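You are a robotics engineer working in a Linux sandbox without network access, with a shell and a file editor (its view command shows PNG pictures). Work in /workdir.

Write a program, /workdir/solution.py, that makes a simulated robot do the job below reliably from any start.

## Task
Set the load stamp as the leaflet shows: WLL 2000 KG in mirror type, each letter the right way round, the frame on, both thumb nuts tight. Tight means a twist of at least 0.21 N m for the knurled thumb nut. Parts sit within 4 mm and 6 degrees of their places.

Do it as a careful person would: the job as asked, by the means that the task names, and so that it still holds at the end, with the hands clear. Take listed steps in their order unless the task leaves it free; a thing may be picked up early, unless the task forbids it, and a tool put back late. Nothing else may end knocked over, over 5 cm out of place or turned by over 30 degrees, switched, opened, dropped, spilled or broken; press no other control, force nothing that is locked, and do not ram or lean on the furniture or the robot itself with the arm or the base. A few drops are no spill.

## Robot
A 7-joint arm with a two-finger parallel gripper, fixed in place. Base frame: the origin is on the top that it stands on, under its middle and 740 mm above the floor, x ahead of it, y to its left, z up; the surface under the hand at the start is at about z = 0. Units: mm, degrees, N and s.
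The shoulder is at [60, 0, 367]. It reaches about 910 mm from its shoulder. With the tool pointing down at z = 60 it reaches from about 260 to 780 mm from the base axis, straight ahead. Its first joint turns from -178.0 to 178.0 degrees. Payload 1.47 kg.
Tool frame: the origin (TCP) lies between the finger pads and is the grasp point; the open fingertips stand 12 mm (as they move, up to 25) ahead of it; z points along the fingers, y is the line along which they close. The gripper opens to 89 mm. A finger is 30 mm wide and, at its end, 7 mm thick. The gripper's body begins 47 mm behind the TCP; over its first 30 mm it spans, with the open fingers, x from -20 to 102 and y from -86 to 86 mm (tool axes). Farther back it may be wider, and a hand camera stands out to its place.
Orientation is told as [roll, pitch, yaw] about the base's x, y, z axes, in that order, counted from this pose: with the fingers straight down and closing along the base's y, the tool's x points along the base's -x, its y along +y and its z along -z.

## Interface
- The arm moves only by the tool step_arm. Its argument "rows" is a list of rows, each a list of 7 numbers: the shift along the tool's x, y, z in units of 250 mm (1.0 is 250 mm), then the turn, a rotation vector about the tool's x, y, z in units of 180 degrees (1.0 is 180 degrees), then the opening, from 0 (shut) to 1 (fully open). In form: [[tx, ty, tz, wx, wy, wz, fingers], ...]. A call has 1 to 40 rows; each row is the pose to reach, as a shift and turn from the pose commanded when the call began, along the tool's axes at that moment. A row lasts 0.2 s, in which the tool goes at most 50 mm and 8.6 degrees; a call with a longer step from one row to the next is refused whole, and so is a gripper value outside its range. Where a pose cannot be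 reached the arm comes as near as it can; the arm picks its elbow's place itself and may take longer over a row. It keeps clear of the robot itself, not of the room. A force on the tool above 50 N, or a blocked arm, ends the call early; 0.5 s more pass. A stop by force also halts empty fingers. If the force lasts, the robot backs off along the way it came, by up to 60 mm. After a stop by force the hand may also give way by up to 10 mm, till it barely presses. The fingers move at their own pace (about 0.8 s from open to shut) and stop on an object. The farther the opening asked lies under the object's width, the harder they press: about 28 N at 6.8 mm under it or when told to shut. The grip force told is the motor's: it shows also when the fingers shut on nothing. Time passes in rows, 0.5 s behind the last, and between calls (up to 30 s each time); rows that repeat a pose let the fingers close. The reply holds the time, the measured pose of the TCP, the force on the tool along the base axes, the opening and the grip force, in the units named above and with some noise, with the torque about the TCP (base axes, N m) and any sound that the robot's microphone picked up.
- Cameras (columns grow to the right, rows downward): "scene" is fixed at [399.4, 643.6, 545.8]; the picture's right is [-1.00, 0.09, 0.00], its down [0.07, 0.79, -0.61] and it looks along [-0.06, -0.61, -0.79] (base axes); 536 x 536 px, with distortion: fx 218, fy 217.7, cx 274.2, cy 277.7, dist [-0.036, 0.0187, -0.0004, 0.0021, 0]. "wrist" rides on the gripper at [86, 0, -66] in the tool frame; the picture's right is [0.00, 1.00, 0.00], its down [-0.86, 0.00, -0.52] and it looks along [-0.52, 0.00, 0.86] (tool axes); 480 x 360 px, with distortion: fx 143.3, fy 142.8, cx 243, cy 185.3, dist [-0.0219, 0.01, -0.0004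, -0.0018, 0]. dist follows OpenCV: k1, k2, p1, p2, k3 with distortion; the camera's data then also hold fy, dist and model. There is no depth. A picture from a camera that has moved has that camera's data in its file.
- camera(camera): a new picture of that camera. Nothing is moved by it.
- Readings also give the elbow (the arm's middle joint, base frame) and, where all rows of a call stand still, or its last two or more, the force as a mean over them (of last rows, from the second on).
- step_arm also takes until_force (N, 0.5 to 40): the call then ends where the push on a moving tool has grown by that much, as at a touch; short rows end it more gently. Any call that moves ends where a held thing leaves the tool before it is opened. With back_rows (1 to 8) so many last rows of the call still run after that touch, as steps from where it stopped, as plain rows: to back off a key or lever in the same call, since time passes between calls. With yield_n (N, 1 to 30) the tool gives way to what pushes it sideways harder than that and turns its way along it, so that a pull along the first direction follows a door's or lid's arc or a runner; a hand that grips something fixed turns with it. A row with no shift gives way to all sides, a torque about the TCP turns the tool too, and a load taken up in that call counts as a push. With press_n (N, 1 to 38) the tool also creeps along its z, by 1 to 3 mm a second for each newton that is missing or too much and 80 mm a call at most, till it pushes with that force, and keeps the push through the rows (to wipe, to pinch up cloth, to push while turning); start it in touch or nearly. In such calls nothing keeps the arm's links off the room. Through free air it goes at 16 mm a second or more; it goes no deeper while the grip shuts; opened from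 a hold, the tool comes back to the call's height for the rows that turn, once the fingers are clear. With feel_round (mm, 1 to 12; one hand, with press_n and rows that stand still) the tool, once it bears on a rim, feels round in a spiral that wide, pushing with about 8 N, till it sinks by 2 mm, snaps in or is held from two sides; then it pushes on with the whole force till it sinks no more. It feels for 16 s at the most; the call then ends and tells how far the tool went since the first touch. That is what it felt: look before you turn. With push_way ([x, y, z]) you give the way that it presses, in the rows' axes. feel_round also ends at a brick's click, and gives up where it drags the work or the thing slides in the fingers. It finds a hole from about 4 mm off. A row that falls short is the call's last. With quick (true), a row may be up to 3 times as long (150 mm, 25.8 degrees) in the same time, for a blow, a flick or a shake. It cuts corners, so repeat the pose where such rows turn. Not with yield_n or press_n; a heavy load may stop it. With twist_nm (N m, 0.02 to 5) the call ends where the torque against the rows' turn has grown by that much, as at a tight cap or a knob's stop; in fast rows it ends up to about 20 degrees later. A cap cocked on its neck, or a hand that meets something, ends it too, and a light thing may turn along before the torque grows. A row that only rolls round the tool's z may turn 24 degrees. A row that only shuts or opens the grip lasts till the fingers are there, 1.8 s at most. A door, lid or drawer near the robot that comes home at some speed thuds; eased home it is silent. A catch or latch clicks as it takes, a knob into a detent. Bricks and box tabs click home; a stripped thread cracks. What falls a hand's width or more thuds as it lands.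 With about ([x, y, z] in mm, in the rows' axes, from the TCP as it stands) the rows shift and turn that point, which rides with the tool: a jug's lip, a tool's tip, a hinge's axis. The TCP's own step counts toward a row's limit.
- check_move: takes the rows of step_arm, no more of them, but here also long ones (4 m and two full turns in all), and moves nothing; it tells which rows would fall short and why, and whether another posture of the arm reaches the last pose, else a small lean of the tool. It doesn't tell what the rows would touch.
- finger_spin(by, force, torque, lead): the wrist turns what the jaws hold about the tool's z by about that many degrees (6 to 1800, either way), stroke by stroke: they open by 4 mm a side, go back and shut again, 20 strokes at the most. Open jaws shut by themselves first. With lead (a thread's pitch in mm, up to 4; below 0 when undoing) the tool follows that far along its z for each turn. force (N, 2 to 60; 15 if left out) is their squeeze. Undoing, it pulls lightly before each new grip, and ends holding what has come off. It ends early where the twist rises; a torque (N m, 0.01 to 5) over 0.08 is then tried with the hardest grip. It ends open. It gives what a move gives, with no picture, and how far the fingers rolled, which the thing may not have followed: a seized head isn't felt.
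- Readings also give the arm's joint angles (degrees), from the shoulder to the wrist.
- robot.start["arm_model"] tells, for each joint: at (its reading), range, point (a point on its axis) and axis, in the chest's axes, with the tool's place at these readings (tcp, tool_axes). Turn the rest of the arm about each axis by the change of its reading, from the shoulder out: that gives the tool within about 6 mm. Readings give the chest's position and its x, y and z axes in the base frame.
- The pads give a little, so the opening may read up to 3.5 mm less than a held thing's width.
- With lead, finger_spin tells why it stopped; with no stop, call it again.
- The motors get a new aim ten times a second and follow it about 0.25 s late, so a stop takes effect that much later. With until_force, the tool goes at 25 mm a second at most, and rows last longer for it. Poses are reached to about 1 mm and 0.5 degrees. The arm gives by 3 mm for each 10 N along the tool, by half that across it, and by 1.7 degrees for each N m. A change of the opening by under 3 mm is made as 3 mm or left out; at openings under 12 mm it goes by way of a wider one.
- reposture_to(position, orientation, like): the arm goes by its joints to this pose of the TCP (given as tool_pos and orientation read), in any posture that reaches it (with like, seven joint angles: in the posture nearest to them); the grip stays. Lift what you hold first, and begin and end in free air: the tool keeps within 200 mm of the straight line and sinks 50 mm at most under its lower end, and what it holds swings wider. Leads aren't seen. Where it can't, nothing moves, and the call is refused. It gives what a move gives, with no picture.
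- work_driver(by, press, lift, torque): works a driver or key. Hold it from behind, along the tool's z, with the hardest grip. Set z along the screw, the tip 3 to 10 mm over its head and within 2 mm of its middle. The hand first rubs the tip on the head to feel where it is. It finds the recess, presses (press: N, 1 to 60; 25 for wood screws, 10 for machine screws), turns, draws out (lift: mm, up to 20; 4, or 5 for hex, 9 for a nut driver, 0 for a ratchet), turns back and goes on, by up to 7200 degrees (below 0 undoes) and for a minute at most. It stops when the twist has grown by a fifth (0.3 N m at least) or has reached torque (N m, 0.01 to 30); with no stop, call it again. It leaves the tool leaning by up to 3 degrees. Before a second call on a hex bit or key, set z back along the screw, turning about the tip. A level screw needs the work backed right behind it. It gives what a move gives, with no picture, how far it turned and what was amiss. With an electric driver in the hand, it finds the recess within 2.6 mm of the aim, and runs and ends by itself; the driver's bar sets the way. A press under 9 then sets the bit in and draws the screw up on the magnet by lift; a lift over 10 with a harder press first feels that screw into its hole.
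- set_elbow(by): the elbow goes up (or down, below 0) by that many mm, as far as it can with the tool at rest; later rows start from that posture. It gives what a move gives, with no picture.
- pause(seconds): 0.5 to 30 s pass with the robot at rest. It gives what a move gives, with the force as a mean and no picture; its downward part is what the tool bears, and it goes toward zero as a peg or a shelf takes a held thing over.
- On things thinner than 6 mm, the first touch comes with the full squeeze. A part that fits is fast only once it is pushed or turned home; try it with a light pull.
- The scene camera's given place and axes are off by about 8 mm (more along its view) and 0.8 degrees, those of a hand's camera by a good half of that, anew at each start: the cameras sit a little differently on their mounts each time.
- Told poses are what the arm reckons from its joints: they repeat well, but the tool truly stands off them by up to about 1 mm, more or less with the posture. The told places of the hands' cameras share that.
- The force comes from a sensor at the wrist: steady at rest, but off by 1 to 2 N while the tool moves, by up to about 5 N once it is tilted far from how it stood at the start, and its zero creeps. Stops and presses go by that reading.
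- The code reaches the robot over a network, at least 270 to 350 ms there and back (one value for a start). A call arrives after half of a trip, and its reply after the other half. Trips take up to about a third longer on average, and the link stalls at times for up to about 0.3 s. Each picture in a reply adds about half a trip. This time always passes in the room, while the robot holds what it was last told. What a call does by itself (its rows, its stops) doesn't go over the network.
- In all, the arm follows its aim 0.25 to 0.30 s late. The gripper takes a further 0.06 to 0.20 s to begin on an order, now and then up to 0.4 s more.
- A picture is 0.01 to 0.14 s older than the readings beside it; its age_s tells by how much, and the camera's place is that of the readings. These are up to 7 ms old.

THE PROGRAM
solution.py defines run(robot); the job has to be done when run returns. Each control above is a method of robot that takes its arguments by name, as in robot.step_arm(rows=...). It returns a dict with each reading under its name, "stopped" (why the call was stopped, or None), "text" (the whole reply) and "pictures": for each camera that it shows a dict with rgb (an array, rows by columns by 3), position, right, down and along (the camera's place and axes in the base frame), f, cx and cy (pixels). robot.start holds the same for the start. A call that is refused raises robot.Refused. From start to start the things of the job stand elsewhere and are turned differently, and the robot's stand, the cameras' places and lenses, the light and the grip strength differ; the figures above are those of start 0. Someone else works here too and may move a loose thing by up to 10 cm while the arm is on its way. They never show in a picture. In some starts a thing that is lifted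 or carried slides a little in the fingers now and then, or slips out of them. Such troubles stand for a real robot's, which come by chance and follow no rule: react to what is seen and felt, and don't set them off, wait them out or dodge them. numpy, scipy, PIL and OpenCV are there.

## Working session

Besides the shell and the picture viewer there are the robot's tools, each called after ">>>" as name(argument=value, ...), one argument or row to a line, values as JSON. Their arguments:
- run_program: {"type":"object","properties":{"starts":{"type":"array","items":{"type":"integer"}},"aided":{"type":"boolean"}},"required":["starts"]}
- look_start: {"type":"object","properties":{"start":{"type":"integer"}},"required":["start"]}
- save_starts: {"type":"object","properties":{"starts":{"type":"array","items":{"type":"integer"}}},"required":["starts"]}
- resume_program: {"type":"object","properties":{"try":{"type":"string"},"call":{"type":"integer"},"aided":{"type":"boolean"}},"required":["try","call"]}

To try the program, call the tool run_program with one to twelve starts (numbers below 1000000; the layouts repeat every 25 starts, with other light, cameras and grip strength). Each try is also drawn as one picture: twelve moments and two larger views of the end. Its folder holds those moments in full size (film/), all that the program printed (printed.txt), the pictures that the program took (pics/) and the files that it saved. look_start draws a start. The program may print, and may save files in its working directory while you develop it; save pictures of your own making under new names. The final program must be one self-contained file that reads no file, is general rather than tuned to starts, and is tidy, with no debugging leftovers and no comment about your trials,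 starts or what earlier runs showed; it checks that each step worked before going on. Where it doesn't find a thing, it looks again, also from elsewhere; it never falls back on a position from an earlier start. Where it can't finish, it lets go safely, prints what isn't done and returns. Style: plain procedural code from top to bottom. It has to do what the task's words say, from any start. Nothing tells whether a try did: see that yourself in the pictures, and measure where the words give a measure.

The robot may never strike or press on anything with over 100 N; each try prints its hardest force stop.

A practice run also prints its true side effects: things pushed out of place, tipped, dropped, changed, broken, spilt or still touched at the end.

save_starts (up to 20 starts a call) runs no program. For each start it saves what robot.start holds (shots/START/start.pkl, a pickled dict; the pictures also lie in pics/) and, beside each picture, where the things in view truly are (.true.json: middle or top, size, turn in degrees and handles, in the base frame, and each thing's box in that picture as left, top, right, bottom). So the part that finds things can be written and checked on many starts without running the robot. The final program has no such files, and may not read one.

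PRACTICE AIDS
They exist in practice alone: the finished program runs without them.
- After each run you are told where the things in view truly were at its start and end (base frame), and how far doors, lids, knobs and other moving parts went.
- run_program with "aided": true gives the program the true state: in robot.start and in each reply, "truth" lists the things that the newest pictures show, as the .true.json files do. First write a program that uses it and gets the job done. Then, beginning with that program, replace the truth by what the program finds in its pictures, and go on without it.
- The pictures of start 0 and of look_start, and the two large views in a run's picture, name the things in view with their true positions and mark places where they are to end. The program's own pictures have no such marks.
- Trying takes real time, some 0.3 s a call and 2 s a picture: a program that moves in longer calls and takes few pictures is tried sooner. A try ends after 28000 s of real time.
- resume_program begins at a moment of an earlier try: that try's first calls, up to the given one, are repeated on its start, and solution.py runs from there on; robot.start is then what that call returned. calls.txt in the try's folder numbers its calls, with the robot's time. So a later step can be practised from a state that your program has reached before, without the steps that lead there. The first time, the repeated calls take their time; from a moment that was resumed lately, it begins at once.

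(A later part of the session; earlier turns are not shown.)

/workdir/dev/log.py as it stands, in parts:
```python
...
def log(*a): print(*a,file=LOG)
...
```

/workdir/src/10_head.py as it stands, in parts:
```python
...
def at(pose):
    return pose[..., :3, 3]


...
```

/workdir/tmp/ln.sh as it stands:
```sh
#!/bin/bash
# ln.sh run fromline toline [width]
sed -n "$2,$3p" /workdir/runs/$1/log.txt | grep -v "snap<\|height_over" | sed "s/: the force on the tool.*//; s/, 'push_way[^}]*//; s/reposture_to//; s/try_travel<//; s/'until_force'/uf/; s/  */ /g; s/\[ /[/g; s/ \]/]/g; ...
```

>>> run_program(
  starts=[1,11,14,15,16,17,18,19],
  aided=true,
)

```text
start 1: the program ran to its end; ended at 1830 s after 819 calls; force stops 0; side effects: none; picture: runs/025_start1/film.png
truly, at the start (base frame, mm): letter w block middle [420.0, 47.0, 24.0], turned 47.0 degrees; letter l block middle [432.0, 319.0, 15.0], turned -7.0 degrees; letter l block middle [454.0, 175.0, 15.0], turned -118.0 degrees; blank block middle [204.0, 692.0, 11.0], turned 97.0 degrees; figure two block middle [188.0, 268.0, 15.0], turned 57.0 degrees; zero block middle [436.0, -77.0, 15.0], turned 96.0 degrees; zero block middle [171.0, 407.0, 15.0], turned -43.0 degrees; zero block middle [183.0, -20.0, 15.0], turned 110.0 degrees; kilogram block middle [346.0, 99.0, 24.0], turned 43.0 degrees; clamp frame middle [97.0, 340.0, 24.0], turned -80.0 degrees; knurled thumb nut middle [452.0, 263.0, 7.0], turned 98.0 degrees; knurled thumb nut middle [384.0, 174.0, 7.0], turned -75.0 degrees; frame rest middle [97.0, 340.0, 11.0], turned -80.0 degrees; type board middle [310.0, 557.0, 11.0], turned -86.0 degrees; figure four block middle [368.0, 522.0, 24.0], turned -79.0 degrees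; type holder middle [330.0, 288.0, 22.0], turned -86.0 degrees
truly, at the end (base frame, mm): 
Trouble in setting block 2 (L): the L is not where it was.
Trouble in putting the frame on: CHAOS dropped the frame.
Trouble in tightening the first nut: CHAOS dropped the nut.
Trouble in tightening the first nut: the nut is not down on the frame.
Trouble in tightening the first nut: the nut is not down on the frame.
Trouble in tightening the first nut: the nut is not down on the frame.
Trouble in tightening the first nut: the nut is not down on the frame.
Trouble in tightening the first nut: the nut is not down on the frame.
GAVE UP

start 11: the program ran to its end; ended at 2146 s after 1078 calls; force stops 0; side effects: none; picture: runs/025_start11/film.png
truly, at the start (base frame, mm): letter w block middle [151.0, -257.0, 15.0], turned -78.0 degrees; letter l block middle [423.0, 315.0, 15.0], turned -24.0 degrees; letter l block middle [328.0, 81.0, 15.0], turned -120.0 degrees; blank block middle [764.0, 250.0, 11.0], turned 170.0 degrees; figure two block middle [765.0, 184.0, 24.0], turned -132.0 degrees; zero block middle [109.0, -184.0, 10.0], turned 24.0 degrees; zero block middle [696.0, 233.0, 24.0], turned -41.0 degrees; zero block middle [266.0, -171.0, 24.0], turned 39.0 degrees; kilogram block middle [337.0, -169.0, 24.0], turned 76.0 degrees; clamp frame middle [266.0, 130.0, 24.0], turned -129.0 degrees; knurled thumb nut middle [555.0, -55.0, 7.0], turned -174.0 degrees; knurled thumb nut middle [455.0, -133.0, 7.0], turned 173.0 degrees; frame rest middle [266.0, 130.0, 11.0], turned -129.0 degrees; type holder middle [446.0, 12.0, 22.0], turned -136.0 degrees
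truly, at the end (base frame, mm): letter w block middle [357.0, -5.0, 30.0], turned -136.0 degrees; letter l block middle [372.0, 9.0, 30.0], turned -136.0 degrees; letter l block middle [384.0, 21.0, 30.0], turned -136.0 degrees; figure two block middle [405.0, 40.0, 30.0], turned -136.0 degrees; zero block middle [418.0, 53.0, 30.0], turned 44.0 degrees; zero block middle [446.0, 79.0, 30.0], turned 44.0 degrees; zero block middle [432.0, 66.0, 30.0], turned -136.0 degrees; kilogram block middle [464.0, 97.0, 30.0], turned -136.0 degrees; clamp frame middle [413.0, 48.0, 26.0], turned 44.0 degrees; knurled thumb nut middle [319.0, -41.0, 34.0], turned -85.0 degrees; knurled thumb nut middle [309.0, -93.0, 13.0], turned 134.0 degrees; letter t block middle [259.0, -227.0, 24.0], turned -139.0 degrees; type board middle [246.0, -160.0, 11.0], turned -133.0 degrees; frame rest middle [266.0, 130.0, 11.0], turned -129.0 degrees
Trouble in setting block 4 (blank): the blank has slipped in the fingers.
Trouble in setting block 4 (blank): the 0 has slipped in the fingers.
Trouble in setting block 6 (0): the 0 has slipped in the fingers.
Trouble in setting block 7 (0): the 0 has slipped in the fingers.
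Trouble in setting block 8 (0): the 0 has slipped in the fingers.
Trouble in setting block 8 (0): the 0 has slipped in the fingers.
Trouble in putting the frame on: CHAOS dropped the frame.
Trouble in putting the frame on: the frame is not where it was.
Trouble in tightening the first nut: CHAOS dropped the nut.
Trouble in tightening the first nut: CHAOS dropped the nut.
Trouble in tightening the first nut: the nut does not come tight.
Trouble in tightening the first nut: the nut is not on its stud.
Trouble in tightening the first nut: no nut is to be found.
Trouble in tightening the first nut: no nut is to be found.
GAVE UP

start 14: the program ran to its end; ended at 1238 s after 652 calls; force stops 0; side effects: none; picture: runs/025_start14/film.png
truly, at the start (base frame, mm): letter w block middle [716.0, -185.0, 24.0], turned -160.0 degrees; letter l block middle [275.0, -103.0, 15.0], turned 58.0 degrees; letter l block middle [609.0, -327.0, 24.0], turned -138.0 degrees; blank block middle [499.0, 51.0, 11.0], turned 105.0 degrees; figure two block middle [372.0, -195.0, 15.0], turned -56.0 degrees; zero block middle [597.0, -39.0, 15.0], turned 2.0 degrees; zero block middle [383.0, 224.0, 15.0], turned 82.0 degrees; zero block middle [814.0, -335.0, 15.0], turned 87.0 degrees; kilogram block middle [612.0, -218.0, 24.0], turned 140.0 degrees; clamp frame middle [262.0, -219.0, 24.0], turned -42.0 degrees; knurled thumb nut middle [471.0, -6.0, 7.0], turned -25.0 degrees; knurled thumb nut middle [558.0, 0.0, 7.0], turned -80.0 degrees; leaflet middle [635.0, 109.0, 133.0], turned -42.0 degrees; figure four block middle [331.0, 115.0, 24.0], turned -35.0 degrees; type board middle [265.0, 101.0, 11.0], turned -42.0 degrees; type holder middle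 [465.0, -80.0, 22.0], turned -42.0 degrees
truly, at the end (base frame, mm): letter w block middle [489.0, -168.0, 30.0], turned -42.0 degrees; letter l block middle [462.0, -143.0, 30.0], turned -42.0 degrees; letter l block middle [474.0, -154.0, 30.0], turned -42.0 degrees; blank block middle [451.0, -134.0, 26.0], turned -42.0 degrees; figure two block middle [440.0, -124.0, 30.0], turned -42.0 degrees; zero block middle [427.0, -111.0, 30.0], turned -42.0 degrees; zero block middle [398.0, -86.0, 30.0], turned -42.0 degrees; zero block middle [412.0, -99.0, 30.0], turned 138.0 degrees; kilogram block middle [379.0, -69.0, 30.0], turned -42.0 degrees; clamp frame middle [306.0, -212.0, 16.0], turned -44.0 degrees; knurled thumb nut middle [471.0, -6.0, 7.0], turned -25.0 degrees; knurled thumb nut middle [558.0, 0.0, 7.0], turned -80.0 degrees; frame rest middle [262.0, -219.0, 11.0], turned -42.0 degrees; type holder middle [465.0, -80.0, 22.0], turned -42.0 degrees; type board middle [265.0, 101.0, 11.0], turned -42.0 degrees; figure four block middle [331.0, 115.0, 24.0], turned -35.0 degrees
Trouble in setting block 8 (0): the fingers did not close on the 0.
Trouble in putting the frame on: CHAOS dropped the frame.
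Trouble in putting the frame on: the frame is not where it was.
Trouble in putting the frame on: the frame is not where it was.
Trouble in putting the frame on: the frame is not where it was.
Trouble in putting the frame on: the frame is not where it was.
Trouble in putting the frame on: the frame is not where it was.
GAVE UP

start 15: the program ran to its end; ended at 2313 s after 1154 calls; force stops 0; side effects: none; picture: runs/025_start15/film.png
truly, at the start (base frame, mm): letter w block middle [257.0, -128.0, 13.0], turned 135.0 degrees; letter l block middle [616.0, 227.0, 24.0], turned 18.0 degrees; letter l block middle [123.0, -267.0, 24.0], turned -169.0 degrees; blank block middle [417.0, 275.0, 11.0], turned -166.0 degrees; figure two block middle [573.0, 117.0, 24.0], turned 75.0 degrees; zero block middle [210.0, -275.0, 24.0], turned -153.0 degrees; zero block middle [498.0, 152.0, 24.0], turned 147.0 degrees; zero block middle [397.0, -267.0, 15.0], turned -64.0 degrees; kilogram block middle [287.0, -441.0, 15.0], turned -34.0 degrees; clamp frame middle [278.0, 16.0, 24.0], turned -131.0 degrees; knurled thumb nut middle [532.0, -16.0, 7.0], turned -142.0 degrees; knurled thumb nut middle [341.0, -24.0, 7.0], turned 45.0 degrees; leaflet middle [604.0, -271.0, 133.0], turned -136.0 degrees; letter t block middle [243.0, -345.0, 24.0], turned -142.0 degrees; type board middle [234.0, -278.0, 11.0], turned -136.0 degrees; type holder middle [426.0, -89.0, 22.0], turned -136.0 degrees
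truly, at the end (base frame, mm): letter w block middle [337.0, -107.0, 30.0], turned -136.0 degrees; letter l block middle [352.0, -92.0, 30.0], turned -136.0 degrees; letter l block middle [364.0, -82.0, 30.0], turned -136.0 degrees; blank block middle [374.0, -71.0, 26.0], turned 44.0 degrees; figure two block middle [573.0, 117.0, 24.0], turned 75.0 degrees; zero block middle [210.0, -275.0, 24.0], turned -153.0 degrees; zero block middle [498.0, 152.0, 24.0], turned 147.0 degrees; zero block middle [397.0, -267.0, 15.0], turned -64.0 degrees; kilogram block middle [287.0, -441.0, 15.0], turned -34.0 degrees; clamp frame middle [278.0, 16.0, 24.0], turned -131.0 degrees; knurled thumb nut middle [532.0, -16.0, 7.0], turned -142.0 degrees; knurled thumb nut middle [341.0, -24.0, 7.0], turned 45.0 degrees
Trouble in setting block 3 (L): the L has slipped in the fingers.
Trouble in setting block 4 (blank): the blank is not where it was.
Trouble in setting block 4 (blank): no blank is to be found.
Trouble in setting block 4 (blank): no blank is to be found.
Trouble in setting block 4 (blank): no blank is to be found.
Trouble in setting block 4 (blank): no blank is to be found.
Trouble in setting block 4 (blank): no blank is to be found.
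GAVE UP

start 16: the program ran to its end; ended at 2117 s after 1120 calls; force stops 0; side effects: none; picture: runs/025_start16/film.png
truly, at the start (base frame, mm): letter w block middle [272.0, 205.0, 15.0], turned 145.0 degrees; letter l block middle [642.0, -186.0, 15.0], turned -94.0 degrees; letter l block middle [249.0, 144.0, 8.0], turned 140.0 degrees; blank block middle [654.0, -273.0, 20.0], turned 68.0 degrees; figure two block middle [766.0, -255.0, 15.0], turned 109.0 degrees; zero block middle [364.0, 160.0, 24.0], turned 152.0 degrees; zero block middle [513.0, -489.0, 15.0], turned 114.0 degrees; zero block middle [341.0, 92.0, 24.0], turned -39.0 degrees; kilogram block middle [385.0, -252.0, 15.0], turned -139.0 degrees; clamp frame middle [651.0, 6.0, 24.0], turned 138.0 degrees; knurled thumb nut middle [456.0, -330.0, 7.0], turned 73.0 degrees; knurled thumb nut middle [337.0, -192.0, 7.0], turned 154.0 degrees; leaflet middle [290.0, -359.0, 133.0], turned 132.0 degrees; figure four block middle [571.0, -373.0, 24.0], turned 139.0 degrees; type holder middle [459.0, -165.0, 22.0], turned 132.0 degrees
truly, at the end (base frame, mm): letter l block middle [459.0, -91.0, 30.0], turned 132.0 degrees; letter l block middle [469.0, -103.0, 30.0], turned 132.0 degrees; figure two block middle [489.0, -124.0, 30.0], turned 132.0 degrees; zero block middle [514.0, -152.0, 30.0], turned -48.0 degrees; zero block middle [526.0, -166.0, 30.0], turned -48.0 degrees; zero block middle [501.0, -138.0, 30.0], turned -48.0 degrees; kilogram block middle [544.0, -185.0, 30.0], turned 132.0 degrees; clamp frame middle [496.0, -131.0, 26.0], turned 132.0 degrees; knurled thumb nut middle [643.0, -257.0, 16.0], turned 175.0 degrees; type board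 middle [330.0, 71.0, 11.0], turned 130.0 degrees; letter t block middle [262.0, 66.0, 24.0], turned 124.0 degrees; frame rest middle [653.0, 8.0, 11.0], turned 138.0 degrees
Trouble in putting the frame on: CHAOS dropped the frame.
Trouble in putting the frame on: the fingers did not close on the frame.
Trouble in putting the frame on: the frame has slipped in the fingers.
Trouble in tightening the first nut: CHAOS dropped the nut.
Trouble in tightening the second nut: CHAOS dropped the nut.
Trouble in tightening the second nut: no nut is to be found.
Trouble in tightening the second nut: no nut is to be found.
Trouble in tightening the second nut: no nut is to be found.
Trouble in tightening the second nut: no nut is to be found.
Trouble in tightening the second nut: no nut is to be found.
GAVE UP

start 17: the program ran to its end; ended at 2673 s after 820 calls; force stops 0; side effects: none; picture: runs/025_start17/film.png
truly, at the start (base frame, mm): letter w block middle [727.0, -263.0, 24.0], turned -107.0 degrees; letter l block middle [336.0, -295.0, 15.0], turned 54.0 degrees; letter l block middle [578.0, -36.0, 15.0], turned 145.0 degrees; blank block middle [109.0, -399.0, 6.0], turned 83.0 degrees; figure two block middle [83.0, -256.0, 24.0], turned 108.0 degrees; zero block middle [652.0, -121.0, 24.0], turned -25.0 degrees; zero block middle [385.0, -295.0, 15.0], turned -170.0 degrees; zero block middle [441.0, -302.0, 15.0], turned 17.0 degrees; kilogram block middle [848.0, -217.0, 16.0], turned -13.0 degrees; clamp frame middle [441.0, -397.0, 24.0], turned 4.0 degrees; knurled thumb nut middle [243.0, -37.0, 7.0], turned -158.0 degrees; knurled thumb nut middle [476.0, -18.0, 7.0], turned -121.0 degrees; leaflet middle [378.0, 112.0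, 133.0], turned 6.0 degrees; type holder middle [405.0, -141.0, 22.0], turned 6.0 degrees; letter t block middle [771.0, -150.0, 24.0], turned -7.0 degrees; type board middle [731.0, -204.0, 11.0], turned -1.0 degrees
truly, at the end (base frame, mm): letter w block middle [485.0, -182.0, 30.0], turned 6.0 degrees; letter l block middle [464.0, -184.0, 30.0], turned 6.0 degrees; letter l block middle [448.0, -186.0, 30.0], turned 6.0 degrees; blank block middle [434.0, -187.0, 26.0], turned 6.0 degrees; figure two block middle [420.0, -189.0, 30.0], turned 6.0 degrees; zero block middle [364.0, -195.0, 30.0], turned -174.0 degrees; zero block middle [383.0, -193.0, 30.0], turned 6.0 degrees; zero block middle [402.0, -191.0, 30.0], turned -174.0 degrees; kilogram block middle [338.0, -197.0, 30.0], turned 6.0 degrees; clamp frame middle [410.0, -189.0, 25.0], turned 6.0 degrees; knurled thumb nut middle [538.0, -177.0, 34.0], turned 76.0 degrees; knurled thumb nut middle [281.0, -203.0, 35.0], turned 23.0 degrees; type holder middle [405.0, -141.0, 22.0], turned 6.0 degrees; frame rest middle [441.0, -397.0, 11.0], turned 4.0 degrees; figure four block middle [165.0, -186.0, 24.0], turned 21.0 degrees; type board middle [139.0, -249.0, 11.0], turned 14.0 degrees
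Trouble in putting the frame on: CHAOS dropped the frame.
Trouble in tightening the first nut: CHAOS dropped the nut.
Trouble in tightening the first nut: CHAOS dropped the nut.
Trouble in tightening the first nut: the nut does not come tight.
Trouble in tightening the second nut: the nut is not down on the frame.
Trouble in tightening the second nut: a place is out of reach.
Trouble in tightening the second nut: a place is out of reach.
Trouble in tightening the second nut: a place is out of reach.
Trouble in tightening the second nut: a place is out of reach.
Trouble in tightening the second nut: a place is out of reach.
GAVE UP

start 18: the program ran to its end; ended at 1619 s after 849 calls; force stops 0; side effects: none; picture: runs/025_start18/film.png
truly, at the start (base frame, mm): letter w block middle [518.0, 145.0, 15.0], turned 105.0 degrees; letter l block middle [523.0, 318.0, 15.0], turned -18.0 degrees; letter l block middle [436.0, 32.0, 24.0], turned 142.0 degrees; blank block middle [452.0, 612.0, 20.0], turned 14.0 degrees; figure two block middle [386.0, 681.0, 24.0], turned -160.0 degrees; zero block middle [272.0, -33.0, 24.0], turned -125.0 degrees; zero block middle [293.0, 668.0, 24.0], turned -16.0 degrees; zero block middle [335.0, -80.0, 10.0], turned 96.0 degrees; kilogram block middle [424.0, -124.0, 15.0], turned -12.0 degrees; clamp frame middle [202.0, 341.0, 24.0], turned -103.0 degrees; knurled thumb nut middle [298.0, 432.0, 7.0], turned -152.0 degrees; knurled thumb nut middle [427.0, 216.0, 7.0], turned -132.0 degrees; frame rest middle [202.0, 341.0, 11.0], turned -103.0 degrees; type holder middle [405.0, 295.0, 22.0], turned -95.0 degrees
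truly, at the end (base frame, mm): letter w block middle [346.0, 224.0, 30.0], turned -96.0 degrees; letter l block middle [348.0, 245.0, 30.0], turned -96.0 degrees; letter l block middle [350.0, 261.0, 30.0], turned -96.0 degrees; blank block middle [351.0, 275.0, 26.0], turned 84.0 degrees; figure two block middle [353.0, 289.0, 30.0], turned -96.0 degrees; zero block middle [357.0, 326.0, 30.0], turned -96.0 degrees; zero block middle [355.0, 308.0, 30.0], turned 84.0 degrees; zero block middle [359.0, 345.0, 30.0], turned -96.0 degrees; kilogram block middle [361.0, 371.0, 30.0], turned -96.0 degrees; clamp frame middle [354.0, 299.0, 26.0], turned -96.0 degrees; knurled thumb nut middle [479.0, 182.0, 7.0], turned -135.0 degrees; knurled thumb nut middle [401.0, 128.0, 7.0], turned -134.0 degrees; type board middle [345.0, 33.0, 11.0], turned -100.0 degrees; letter t block middle [393.0, -15.0, 24.0], turned -105.0 degrees; type holder middle [403.0, 295.0, 22.0], turned -96.0 degrees; leaflet middle [661.0, 224.0, 133.0], turned -94.0 degrees
Trouble in setting block 4 (blank): the blank has slipped in the fingers.
Trouble in putting the frame on: CHAOS dropped the frame.
Trouble in tightening the first nut: CHAOS dropped the nut.
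Trouble in tightening the first nut: CHAOS dropped the nut.
Trouble in tightening the first nut: the fingers did not close on the nut.
Trouble in tightening the first nut: the fingers did not close on the nut.
Trouble in tightening the first nut: the fingers did not close on the nut.
Trouble in tightening the first nut: the nut does not go onto the stud.
GAVE UP

start 19: the program ran to its end; ended at 1710 s after 739 calls; force stops 0; side effects: none; picture: runs/025_start19/film.png
truly, at the start (base frame, mm): letter w block middle [367.0, 87.0, 24.0], turned 98.0 degrees; letter l block middle [340.0, 767.0, 15.0], turned -41.0 degrees; letter l block middle [230.0, 7.0, 24.0], turned 34.0 degrees; blank block middle [491.0, 428.0, 11.0], turned -123.0 degrees; figure two block middle [466.0, 330.0, 15.0], turned 166.0 degrees; zero block middle [439.0, -21.0, 15.0], turned 73.0 degrees; zero block middle [188.0, 600.0, 15.0], turned -66.0 degrees; zero block middle [202.0, -41.0, 15.0], turned -37.0 degrees; kilogram block middle [308.0, 130.0, 24.0], turned -72.0 degrees; clamp frame middle [119.0, 373.0, 24.0], turned -113.0 degrees; knurled thumb nut middle [387.0, 419.0, 7.0], turned -114.0 degrees; knurled thumb nut middle [463.0, 198.0, 7.0], turned -85.0 degrees; type holder middle [360.0, 336.0, 22.0], turned -95.0 degrees; type board middle [275.0, 86.0, 11.0], turned -92.0 degrees; frame rest middle [119.0, 373.0, 11.0], turned -113.0 degrees; letter t block middle [328.0, 44.0, 24.0], turned -98.0 degrees
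truly, at the end (base frame, mm): figure two block middle [311.0, 330.0, 30.0], turned -95.0 degrees; zero block middle [312.0, 348.0, 30.0], turned -95.0 degrees; zero block middle [313.0, 367.0, 30.0], turned 85.0 degrees; zero block middle [315.0, 386.0, 30.0], turned -95.0 degrees; kilogram block middle [317.0, 412.0, 30.0], turned -95.0 degrees; clamp frame middle [312.0, 341.0, 25.0], turned -95.0 degrees; knurled thumb nut middle [322.0, 469.0, 35.0], turned -30.0 degrees; figure four block middle [436.0, 561.0, 24.0], turned -88.0 degrees; type board middle [384.0, 605.0, 11.0], turned -95.0 degrees; type holder middle [360.0, 336.0, 22.0], turned -95.0 degrees; frame rest middle [120.0, 373.0, 11.0], turned -113.0 degrees; leaflet middle [614.0, 315.0, 133.0], turned -95.0 degrees
Trouble in putting the frame on: CHAOS dropped the frame.
Trouble in putting the frame on: the fingers did not close on the frame.
Trouble in putting the frame on: the fingers did not close on the frame.
Trouble in tightening the first nut: CHAOS dropped the nut.
DONE
```

```bash
cd /workdir; cat > tmp/at.sh <<'E'
#!/bin/bash
# at.sh run pattern before after [nth] [width]
n=$(grep -n "$2" /workdir/runs/$1/log.txt | sed -n "${5:-1}p" | cut -d: -f1)
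/workdir/tmp/ln.sh $1 $((n-$3)) $((n+$4)) ${6:-170} | grep -v "## touch\|CHECKP\|<look\|genexpr><try" | sed 's/ | $//; s/move<//; s/ t[0-9]* / /'
E
chmod +x tmp/at.sh; tmp/at.sh 025_start1 "not down" 36 0 1 200; echo; tmp/at.sh 025_start17 "not down" 24 0 1 200; grep -h "fit_edges.*nut uvz\[ *-\?1[23]" runs/025*/log.txt runs/021*/log.txt | grep -v " 0\. *\]" | sed 's/  */ /g; s/## fit_edges//; s/ yaw.*//' | tr '\n' ';'
```

```text
 ## holder_stays True 0.0s
715 lower_onto<put_nut_on 2 {uf: 6} uvz [128.6 0.6 82.4] rpy [0.2 -0.1 10.2] F [1.4 0.3 -0.2] T [-0.05 0.19 0] op 28.0
716 touch<g 13 {uf: 3} uvz [128.1 0 70.8] rpy [0.2 -0.1 10.2] F [0.8 -0.5 -0.3] T [-0.05 0.23 0] op 28.0 | stopped in row 8
717 feel_into<g 11 {'press_n': 6, 'feel_round': 4} uvz [127.8 -3.5 61.6] rpy [0 -1 10.7] F [1.6 0.2 5.1] T [0 0.15 -0.02] op 28.0 | the tool went since the first touch: [-3.4, 0.1, -1.2]
718 swing_to<feel_into<g uvz [127.8 -3.5 61.6] rpy [0 -1 10.7] F [1.1 0.7 0.3] T [-0.03 0.19 0.01] op 28.0
 ## feel_into True 0.0s
719 grip<release 3 uvz [127.8 -3.5 61.6] rpy [0 -1 10.7] F [1.5 0.2 0.1] T [-0.02 0.21 0] op 39.6
720 put_nut_on<fasten 2 uvz [127.8 -3.9 111.6] rpy [0 -1 10.7] F [1.6 0.3 0.2] T [-0.04 0.22 -0.01] op 39.6
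721 grip<run_nut_down 3 uvz [127.5 -3.5 111.5] rpy [0 -1 10.7] F [1.6 0.3 0.1] T [-0.06 0.23 0] op 39.6
723 touch<g 9 {uf: 6} uvz [129 0.7 64.4] rpy [-0.1 -0.1 0.2] F [1.6 0.2 0.4] T [-0.02 0.22 -0.01] op 39.6
724 grip<run_nut_down 3 uvz [129.7 -3.1 63.7] rpy [-0.4 -0.2 -0.2] F [1 -3.8 1.7] T [-0.1 0.26 -0.02] op 27.6
725 run_nut_down<fasten<insist finger_spin {'by': 1080, 'force': 25, 'torque': 0.35, 'lead': 1.25} uvz [129.3 -3.4 60.7] rpy [-0.6 0.3 179.7] F [1.3 0.2 0] T [-0.04 0.17 0] op 41.2 | fingers rol
726 run_nut_down<fasten 1 {uf: 6} uvz [129.2 0.5 61.6] rpy [-0.2 0 179.7] F [1.5 0.1 0.2] T [-0.01 0.2 0] op 41.2
727 run_nut_down<fasten<insist finger_spin {'by': 1080, 'force': 25, 'torque': 0.35, 'lead': 1.25} uvz [129.1 -3.1 58.2] rpy [0 0.3 99.4] F [1.2 0.3 0.3] T [-0.05 0.15 0] op 41.2 | fingers rolle
728 run_nut_down<fasten 1 {uf: 6} uvz [128.9 -0.2 58] rpy [0 0.3 99.4] F [1.1 0.1 0.1] T [-0.03 0.13 0] op 41.2
729 run_nut_down<fasten<insist finger_spin {'by': 1080, 'force': 25, 'torque': 0.35, 'lead': 1.25} uvz [129.1 -3.7 56.2] rpy [0.2 0.3 -92] F [1 0.3 0.1] T [-0.03 0.11 0.01] op 41.2 | fingers rol
730 run_nut_down<fasten 1 {uf: 6} uvz [129 0.5 57.3] rpy [-0.1 -0.2 -92] F [1.2 0.2 -0.1] T [-0.04 0.17 0] op 41.2
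731 grip<run_nut_down 3 uvz [129.4 0.5 57.3] rpy [-0.1 -0.2 -92] F [1.9 0.2 0.3] T [-0 0.11 0.03] op 27.2
732 run_nut_down<fasten 20 {'twist_nm': 0.27} uvz [129.4 0.4 57.3] rpy [0 -0.1 -92.2] F [1.8 -0 -0.1] T [0 0.17 -0.06] op 27.2 | stopped in row 4: the torque grew by the amount asked; the c
733 grip<run_nut_down 3 uvz [129.4 0.4 57.3] rpy [0 -0.1 -92.2] F [1.3 0.2 -0.1] T [-0.05 0.17 0] op 40.4
734 run_nut_down<fasten 2 uvz [129.2 0.1 117.3] rpy [-0.1 0 -92.2] F [1.1 0.1 -0.2] T [-0.01 0.14 0] op 40.4
735 grip<nut_is_down 3 uvz [129.7 -0.3 117.1] rpy [0 -0.1 -92.2] F [1.2 0.2 -0.1] T [-0.06 0.14 0] op 88.8
 ## fit_edges 92 3v nut uvz[129.2 -3.3 26.7] yaw0 lean0 s106 0.0s
PRINT Trouble in tightening the first nut: the nut is not down on the frame.

794 touch<g 9 {uf: 6} uvz [-128.9 -0.4 65] rpy [0.2 0.1 120] F [0.7 -1.7 -0.7] T [0.21 0.12 0.01] op 40.0
795 grip<run_nut_down 3 uvz [-128.8 -0.2 65.1] rpy [0.2 0.1 120] F [0.9 -1.5 -0.4] T [0.2 0.1 0.02] op 27.9
796 run_nut_down<fasten<insist finger_spin {'by': 1080, 'force': 25, 'torque': 0.35, 'lead': 1.25} uvz [-128.8 1 62.4] rpy [0.3 0.8 -60.6] F [0.5 -1.8 -1.3] T [0.22 0.1 0.01] op 41.6 | fingers r
797 run_nut_down<fasten 1 {uf: 6} uvz [-129.2 -0.5 60.9] rpy [0.1 0.1 -60.6] F [0.6 -1.7 -0.7] T [0.21 0.1 0.01] op 41.6
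798 run_nut_down<fasten<insist finger_spin {'by': 1080, 'force': 25, 'torque': 0.35, 'lead': 1.25} uvz [-128 0.6 57.1] rpy [0.1 0 -70.7] F [0.6 -1.6 -1.5] T [0.2 0.12 0.01] op 42.0 | fingers rol
799 run_nut_down<fasten 1 {uf: 6} uvz [-129.7 0.5 58] rpy [0.1 0 -70.7] F [0.6 -1.5 -0.9] T [0.18 0.1 0.02] op 42.0
800 run_nut_down<fasten<insist finger_spin {'by': 1080, 'force': 25, 'torque': 0.35, 'lead': 1.25} uvz [-127.8 1.5 59.2] rpy [0.4 0.7 32.8] F [0.5 -1.6 -0.6] T [0.2 0.11 0.02] op 42.5 | fingers 
801 run_nut_down<fasten 1 {uf: 6} uvz [-128.9 -0.3 59.3] rpy [0.1 0.1 32.8] F [0.5 -1.6 -0.4] T [0.2 0.09 0.02] op 42.5
802 run_nut_down<fasten<insist finger_spin {'by': 1080, 'force': 25, 'torque': 0.35, 'lead': 1.25} uvz [-129.4 0.9 60.1] rpy [0.1 -0.3 27.5] F [0.6 -1.4 -0.7] T [0.21 0.08 0.02] op 41.6 | finger
803 run_nut_down<fasten 1 {uf: 6} uvz [-128.3 0.3 59.7] rpy [-0.2 0.1 27.5] F [0.3 -1.5 -0.7] T [0.2 0.07 0.01] op 41.6
804 grip<run_nut_down 3 uvz [-128.9 0.9 59.5] rpy [-0 0.1 27.6] F [-0 -0.1 -0.4] T [0.38 0.16 0.09] op 27.5
805 run_nut_down<fasten 20 {'twist_nm': 0.27} uvz [-128.9 0.8 59.5] rpy [0.1 0.1 27.5] F [-0.1 -0.5 -0.8] T [0.16 0.07 0.02] op 27.5 | stopped in row 3: the torque grew by the amount asked;
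806 grip<run_nut_down 3 uvz [-129 0.9 59.4] rpy [0.1 0.1 27.5] F [0.4 -1.4 -0.6] T [0.19 0.07 0.02] op 39.6
807 run_nut_down<fasten 2 uvz [-128.8 1.2 119.3] rpy [-0.1 0 27.6] F [0.4 -1.7 -0.7] T [0.21 0.07 0.01] op 39.6
808 grip<nut_is_down 3 uvz [-128.7 1 119.3] rpy [-0.1 0.1 27.6] F [0.4 -1.5 -0.7] T [0.19 0.07 0.01] op 88.4
 ## fit_edges 96 3v nut uvz[-129.5 0.9 24] yaw0 lean0 s76 0.0s
PRINT Trouble in tightening the second nut: the nut is not down on the frame.
  92 3v nut uvz[129.2 -3.3 26.7];  104 3v nut uvz[128.8 -3.4 26.6];  97 3v nut uvz[129. -3.2 26.5];  87 3v nut uvz[128.8 -3.2 26.8];  102 3v nut uvz[129. -3.4 26.5];  102 3v nut uvz[129.2 0.2 27.3];  93 3v nut uvz[129.1 -0.1 28. ];  97 3v nut uvz[129.2 0. 28. ];  104 3v nut uvz[129.1 0.1 28. ];  82 3v nut uvz[128.8 0.3 27.5];  96 3v nut uvz[-129.5 0.9 24. ];  89 3v nut uvz[129.1 -0.3 26.6];  75 3v nut uvz[-128.5 -0.4 27.5];  93 3v nut uvz[129. -0.1 27.1];  92 3v nut uvz[-128.8 -0.1 27.7];  92 3v nut uvz[128.9 -0.3 27.4];  97 3v nut uvz[-128.8 -0.2 27.5];
```

```bash
cd /workdir && grep "finger_spin\|twist_nm\|PRINT.*nut" runs/025_start17/log.txt | sed "s/{'by.*25} //; s/run_nut_down<fasten<insist//; s/  */ /g; s/rpy.*op/op/; s/; the commanded.*//; s/fingers rolled//" | cut -c1-150 | head -24; tmp/at.sh 025_start17 "not come tight" 34 -16 1 200
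```

```text
PRINT Trouble in tightening the first nut: CHAOS dropped the nut.
PRINT Trouble in tightening the first nut: CHAOS dropped the nut.
719 t1410 finger_spin uvz [129.9 0.3 60.9] op 42.0 | : 1080.0 / strokes: 7
721 t1473 finger_spin uvz [128.8 1.4 56.5] op 41.6 | : 910.0 / strokes: 6
723 t1547 finger_spin uvz [130.2 0.2 56.7] op 41.1 | : 497.0 / strokes: 8
725 t1622 finger_spin uvz [129.7 1.4 55.8] op 41.1 | : 335.0 / strokes: 10
727 t1696 finger_spin uvz [128.8 0.9 56.6] op 41.1 | : 540.0 / strokes: 8
729 t1762 finger_spin uvz [128.7 0.1 56.2] opped: the twist at the wrist rose to the torque asked for
732 t1771 move<run_nut_down<fasten 20 {'twist_nm': 0.27} uvz [129.2 0.6 57.1] op 27.9 | 
734 t1812 finger_spin uvz [129.1 0.3 56.6] opped: the twist at the wrist rose to the torque asked for
737 t1821 move<run_nut_down<fasten 20 {'twist_nm': 0.27} uvz [129. 0.8 56.7] op 27.9 | 
739 t1892 finger_spin uvz [129.3 0.1 53.9] opped: the twist at the wrist rose to the torque asked for
742 t1901 move<run_nut_down<fasten 20 {'twist_nm': 0.27} uvz [129.5 0.2 56.9] op 27.9 | 
PRINT Trouble in tightening the first nut: the nut does not come tight.
750 t1976 finger_spin uvz [128.8 0.7 55.1] op 41.6 | : 940.0 / strokes: 6
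752 t2046 finger_spin uvz [128.2 0.5 55.7] op 41.6 | : 900.0 / strokes: 6
754 t2112 finger_spin uvz [129.2 0.9 57.5] op 41.1 | : 649.0 / strokes: 6
756 t2173 finger_spin uvz [129.4 0.4 57.4] op 40.7 | : 850.0 / strokes: 6
758 t2243 finger_spin uvz [129.6 0.5 55.9] op 42.0 | : 283.0 / strokes: 8
760 t2306 finger_spin uvz [129.2 0.3 55.7] op 41.1 | : 404.0 / strokes: 7
762 t2351 finger_spin uvz [128.9 0.3 56.2] opped: the twist at the wrist rose to the torque asked for
765 t2355 move<run_nut_down<fasten 20 {'twist_nm': 0.27} uvz [129. 0.5 57.2] opped in row 3: the torque grew by the amount asked
796 t2478 finger_spin uvz [-128.8 1. 62.4] op 41.6 | : 1080.0 / strokes: 7
798 t2542 finger_spin uvz [-128. 0.6 57.1] op 42.0 | : 910.0 / strokes: 6
 ## feel_into True 0.0s
713 grip<release 3 uvz [128.4 -0.6 62.6] rpy [-0.3 0 159.7] F [0 -0.3 -0.3] T [0.06 -0.01 0.02] op 39.2
714 put_nut_on<fasten 2 uvz [128.1 -0.5 113] rpy [-0.3 0 159.7] F [0.1 -0.5 -0.2] T [0.06 0.02 0.01] op 39.2
715 grip<run_nut_down 3 uvz [128.2 -0.5 113] rpy [-0.3 0 159.7] F [-0 -0.5 -0.4] T [0.03 0.01 0.01] op 39.2
717 touch<g 9 {uf: 6} uvz [128.6 0 64] rpy [0.1 -0.1 149.9] F [-0 -0.4 0] T [0.04 0.01 0.02] op 39.2
718 grip<run_nut_down 3 uvz [128.6 0.4 63.9] rpy [0.1 -0.1 150.5] F [0.1 -0.1 -0] T [0.04 -0.02 0.03] op 27.9
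719 run_nut_down<fasten<insist finger_spin {'by': 1080, 'force': 25, 'torque': 0.35, 'lead': 1.25} uvz [129.9 0.3 60.9] rpy [0.4 -0.2 -30.7] F [-0.6 -0.4 -0.1] T [0.1 -0.04 0.02] op 42.0 | finge
720 run_nut_down<fasten 1 {uf: 6} uvz [128.2 -0.1 60.9] rpy [-0.1 -0.1 -30.7] F [-0.2 -0.7 -0.2] T [0.08 -0.03 0.02] op 42.0
721 run_nut_down<fasten<insist finger_spin {'by': 1080, 'force': 25, 'torque': 0.35, 'lead': 1.25} uvz [128.8 1.4 56.5] rpy [0.6 0.2 -40.7] F [-0.1 -0.8 -0.5] T [0.13 -0.01 0.01] op 41.6 | finge
722 run_nut_down<fasten 1 {uf: 6} uvz [129 -0.1 57.5] rpy [0.1 0.2 -40.7] F [0.1 -0.9 -0.4] T [0.1 0.02 0.02] op 41.6
723 run_nut_down<fasten<insist finger_spin {'by': 1080, 'force': 25, 'torque': 0.35, 'lead': 1.25} uvz [130.2 0.2 56.7] rpy [0.1 0 170.5] F [-0.1 -0.9 -0.4] T [0.08 -0.04 0.02] op 41.1 | fingers
724 run_nut_down<fasten 1 {uf: 6} uvz [128.6 -0.3 57.8] rpy [0.1 0 170.5] F [-0.3 -0.7 -0.5] T [0.07 -0.04 0.02] op 41.1
725 run_nut_down<fasten<insist finger_spin {'by': 1080, 'force': 25, 'torque': 0.35, 'lead': 1.25} uvz [129.7 1.4 55.8] rpy [0 0.3 15.7] F [0.1 -1.3 -0.5] T [0.14 0.06 0.02] op 41.1 | fingers ro
726 run_nut_down<fasten 1 {uf: 6} uvz [128.7 0.3 57.2] rpy [-0.4 0 15.7] F [0.2 -1.1 -0.4] T [0.13 0.04 0.02] op 41.1
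727 run_nut_down<fasten<insist finger_spin {'by': 1080, 'force': 25, 'torque': 0.35, 'lead': 1.25} uvz [128.8 0.9 56.6] rpy [0.3 0.3 5.9] F [-0.1 -1.2 -0] T [0.14 0 0.02] op 41.1 | fingers rolle
728 run_nut_down<fasten 1 {uf: 6} uvz [129 -0.3 56.4] rpy [0 -0.1 5.9] F [-0.1 -1.5 -0.2] T [0.19 -0.01 0.02] op 41.1
729 run_nut_down<fasten<insist finger_spin {'by': 1080, 'force': 25, 'torque': 0.35, 'lead': 1.25} uvz [128.7 0.1 56.2] rpy [0.3 0.1 -146] F [-0.5 -1.6 -0] T [0.2 -0.05 0.02] op 41.1 | fingers r
```

```bash
cd /workdir && n=$(grep -n "STEP 10" runs/025_start1/log.txt | cut -d: -f1); tmp/ln.sh 025_start1 $n $((n+175)) 150 | grep "fit_edges.*v \[\|TRUE frame\|PRINT\|holder_stays\|frame rpy\|press_n"; echo; tmp/at.sh 025_start11 "not come tight" 34 -15 1 200
```

```text
 ## fit_edges 169 2v [280.92 284.35 0] -85.51 0.0s
PRINT Trouble in putting the frame on: CHAOS dropped the frame.
 ## frame rpy [0.6 0.2 -176.8] offs [154.2 24]
 TRUE frame [-91.1 -117.2 3] yaw 4 tilt 0 [0.0, 5.0] {}
 ## fit_edges 220 2v [280.68 284.09 0] -85.71 0.0s
 ## frame rpy [-0.1 0.1 -174.1] offs [204.1 3]
 TRUE frame [-70.5 -178.9 24] yaw 6 tilt 0 [21.0, 26.0] {}
 TRUE frame [-1 -0.6 86] yaw 0 tilt 0 [83.0, 89.0] {}
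 TRUE frame [1.1 0.2 60] yaw 0 tilt 1 [55.0, 66.0] {}
 ## frame rpy [0.9 -0.1 0.1] offs [0.9 0.9]
 TRUE frame [1.1 0.2 26] yaw 0 tilt 0 [23.0, 28.0] {}
 TRUE frame [1.1 0.2 26] yaw 0 tilt 0 [23.0, 28.0] {}
PRINT Trouble in tightening the first nut: CHAOS dropped the nut.
 ## holder_stays True 0.0s
717 t1438 move<feel_into<g 11 {'press_n': 6, 'feel_round': 4} uvz [127.8 -3.5 61.6] rpy [0 -1 10.7] F [1.6 0.2 5.1] T [0 0.15 -0.02] op 28.0 | the too

882 run_nut_down<fasten 1 {uf: 6} uvz [129.2 0.5 61.3] rpy [0 -0.3 119.7] F [1.4 -0.4 -0.5] T [0.05 0.18 -0.02] op 41.6
883 run_nut_down<fasten<insist finger_spin {'by': 1080, 'force': 25, 'torque': 0.35, 'lead': 1.25} uvz [128.8 -0 58.1] rpy [-0.3 0.4 99.5] F [1.2 -0.7 -0.3] T [0.09 0.19 -0.02] op 41.6 | fingers
884 run_nut_down<fasten 1 {uf: 6} uvz [128.8 -0.2 58.1] rpy [-0.1 0 99.5] F [1.3 -0.4 -0.5] T [0.06 0.16 -0.03] op 41.6
885 run_nut_down<fasten<insist finger_spin {'by': 1080, 'force': 25, 'torque': 0.35, 'lead': 1.25} uvz [129.1 -1.5 70.6] rpy [-0.2 0.5 -124.3] F [2.5 -1.8 4.2] T [0.12 0.16 -0.02] op 0.0 | finge
886 run_nut_down<fasten 1 {uf: 6} uvz [129.2 0.1 70.4] rpy [0.1 -0.2 -124.3] F [1.2 -0.7 -0.4] T [0.11 0.16 -0.02] op 0.0
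887 grip<run_nut_down 3 uvz [129.3 0.2 70.4] rpy [0.1 -0.2 -124.3] F [1.3 -0.7 -0.4] T [0.1 0.17 -0.02] op 0.0
888 run_nut_down<fasten 20 {'twist_nm': 0.27} uvz [129.2 -0 70] rpy [0.1 -0.2 -134.1] F [1.4 -0.9 -0.3] T [0.14 0.17 -0.02] op 0.0
889 grip<run_nut_down 3 uvz [129.3 -0.1 69.9] rpy [0.1 -0.2 -134.1] F [1.2 -1 -0.3] T [0.16 0.17 -0.02] op 40.0
890 run_nut_down<fasten<insist finger_spin {'by': 1080, 'force': 25, 'torque': 0.35, 'lead': 1.25} uvz [129.3 -0.1 69.9] rpy [0.1 -0.2 -134.1] F [1.2 -1 -0.3] T [0.14 0.16 -0.02] op 0.0 | finger
891 run_nut_down<fasten 1 {uf: 6} uvz [128.4 0.6 70.1] rpy [-0.4 0.4 -134.1] F [1.5 -0.9 -0.2] T [0.14 0.2 -0.02] op 0.0
892 grip<run_nut_down 3 uvz [128.4 0.4 70.1] rpy [-0.4 0.3 -134.1] F [1.5 -0.8 -0.3] T [0.12 0.21 -0.02] op 0.0
893 run_nut_down<fasten 20 {'twist_nm': 0.27} uvz [128.3 0.2 70.4] rpy [0 0.2 -144.1] F [1.4 -0.7 -0.4] T [0.12 0.17 -0.02] op 0.0
894 grip<run_nut_down 3 uvz [128.3 0.2 70.3] rpy [0 0.2 -144.1] F [1.4 -0.8 -0.5] T [0.1 0.16 -0.02] op 40.0
895 run_nut_down<fasten<insist finger_spin {'by': 1080, 'force': 25, 'torque': 0.35, 'lead': 1.25} uvz [128.3 0.2 70.3] rpy [0 0.2 -144.1] F [1.4 -0.7 -0.5] T [0.09 0.19 -0.02] op 0.0 | fingers 
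896 run_nut_down<fasten 1 {uf: 6} uvz [128.8 0.3 70.4] rpy [0 0.2 -144.1] F [1.4 -0.4 -0.4] T [0.07 0.21 -0.02] op 0.0
897 grip<run_nut_down 3 uvz [129.1 0.2 70.4] rpy [0 0.2 -144.1] F [1.6 -0.5 -0.6] T [0.07 0.22 -0.01] op 0.0
898 run_nut_down<fasten 20 {'twist_nm': 0.27} uvz [129 0.7 70.1] rpy [0 -0.2 -154.2] F [1.4 -0.5 -0.5] T [0.07 0.19 -0.02] op 0.0
899 grip<run_nut_down 3 uvz [129 0.7 70] rpy [0 -0.2 -154.2] F [1.4 -0.5 -0.5] T [0.07 0.19 -0.02] op 40.0
900 run_nut_down<fasten<insist finger_spin {'by': 1080, 'force': 25, 'torque': 0.35, 'lead': 1.25} uvz [129 0.7 70] rpy [0 -0.2 -154.2] F [1.4 -0.5 -0.5] T [0.07 0.17 -0.02] op 0.0 | fingers rol
901 run_nut_down<fasten 1 {uf: 6} uvz [129.9 -0.9 70.5] rpy [-0.1 0.3 -154.2] F [1.6 -0.7 -0.4] T [0.1 0.21 -0.02] op 0.0
```

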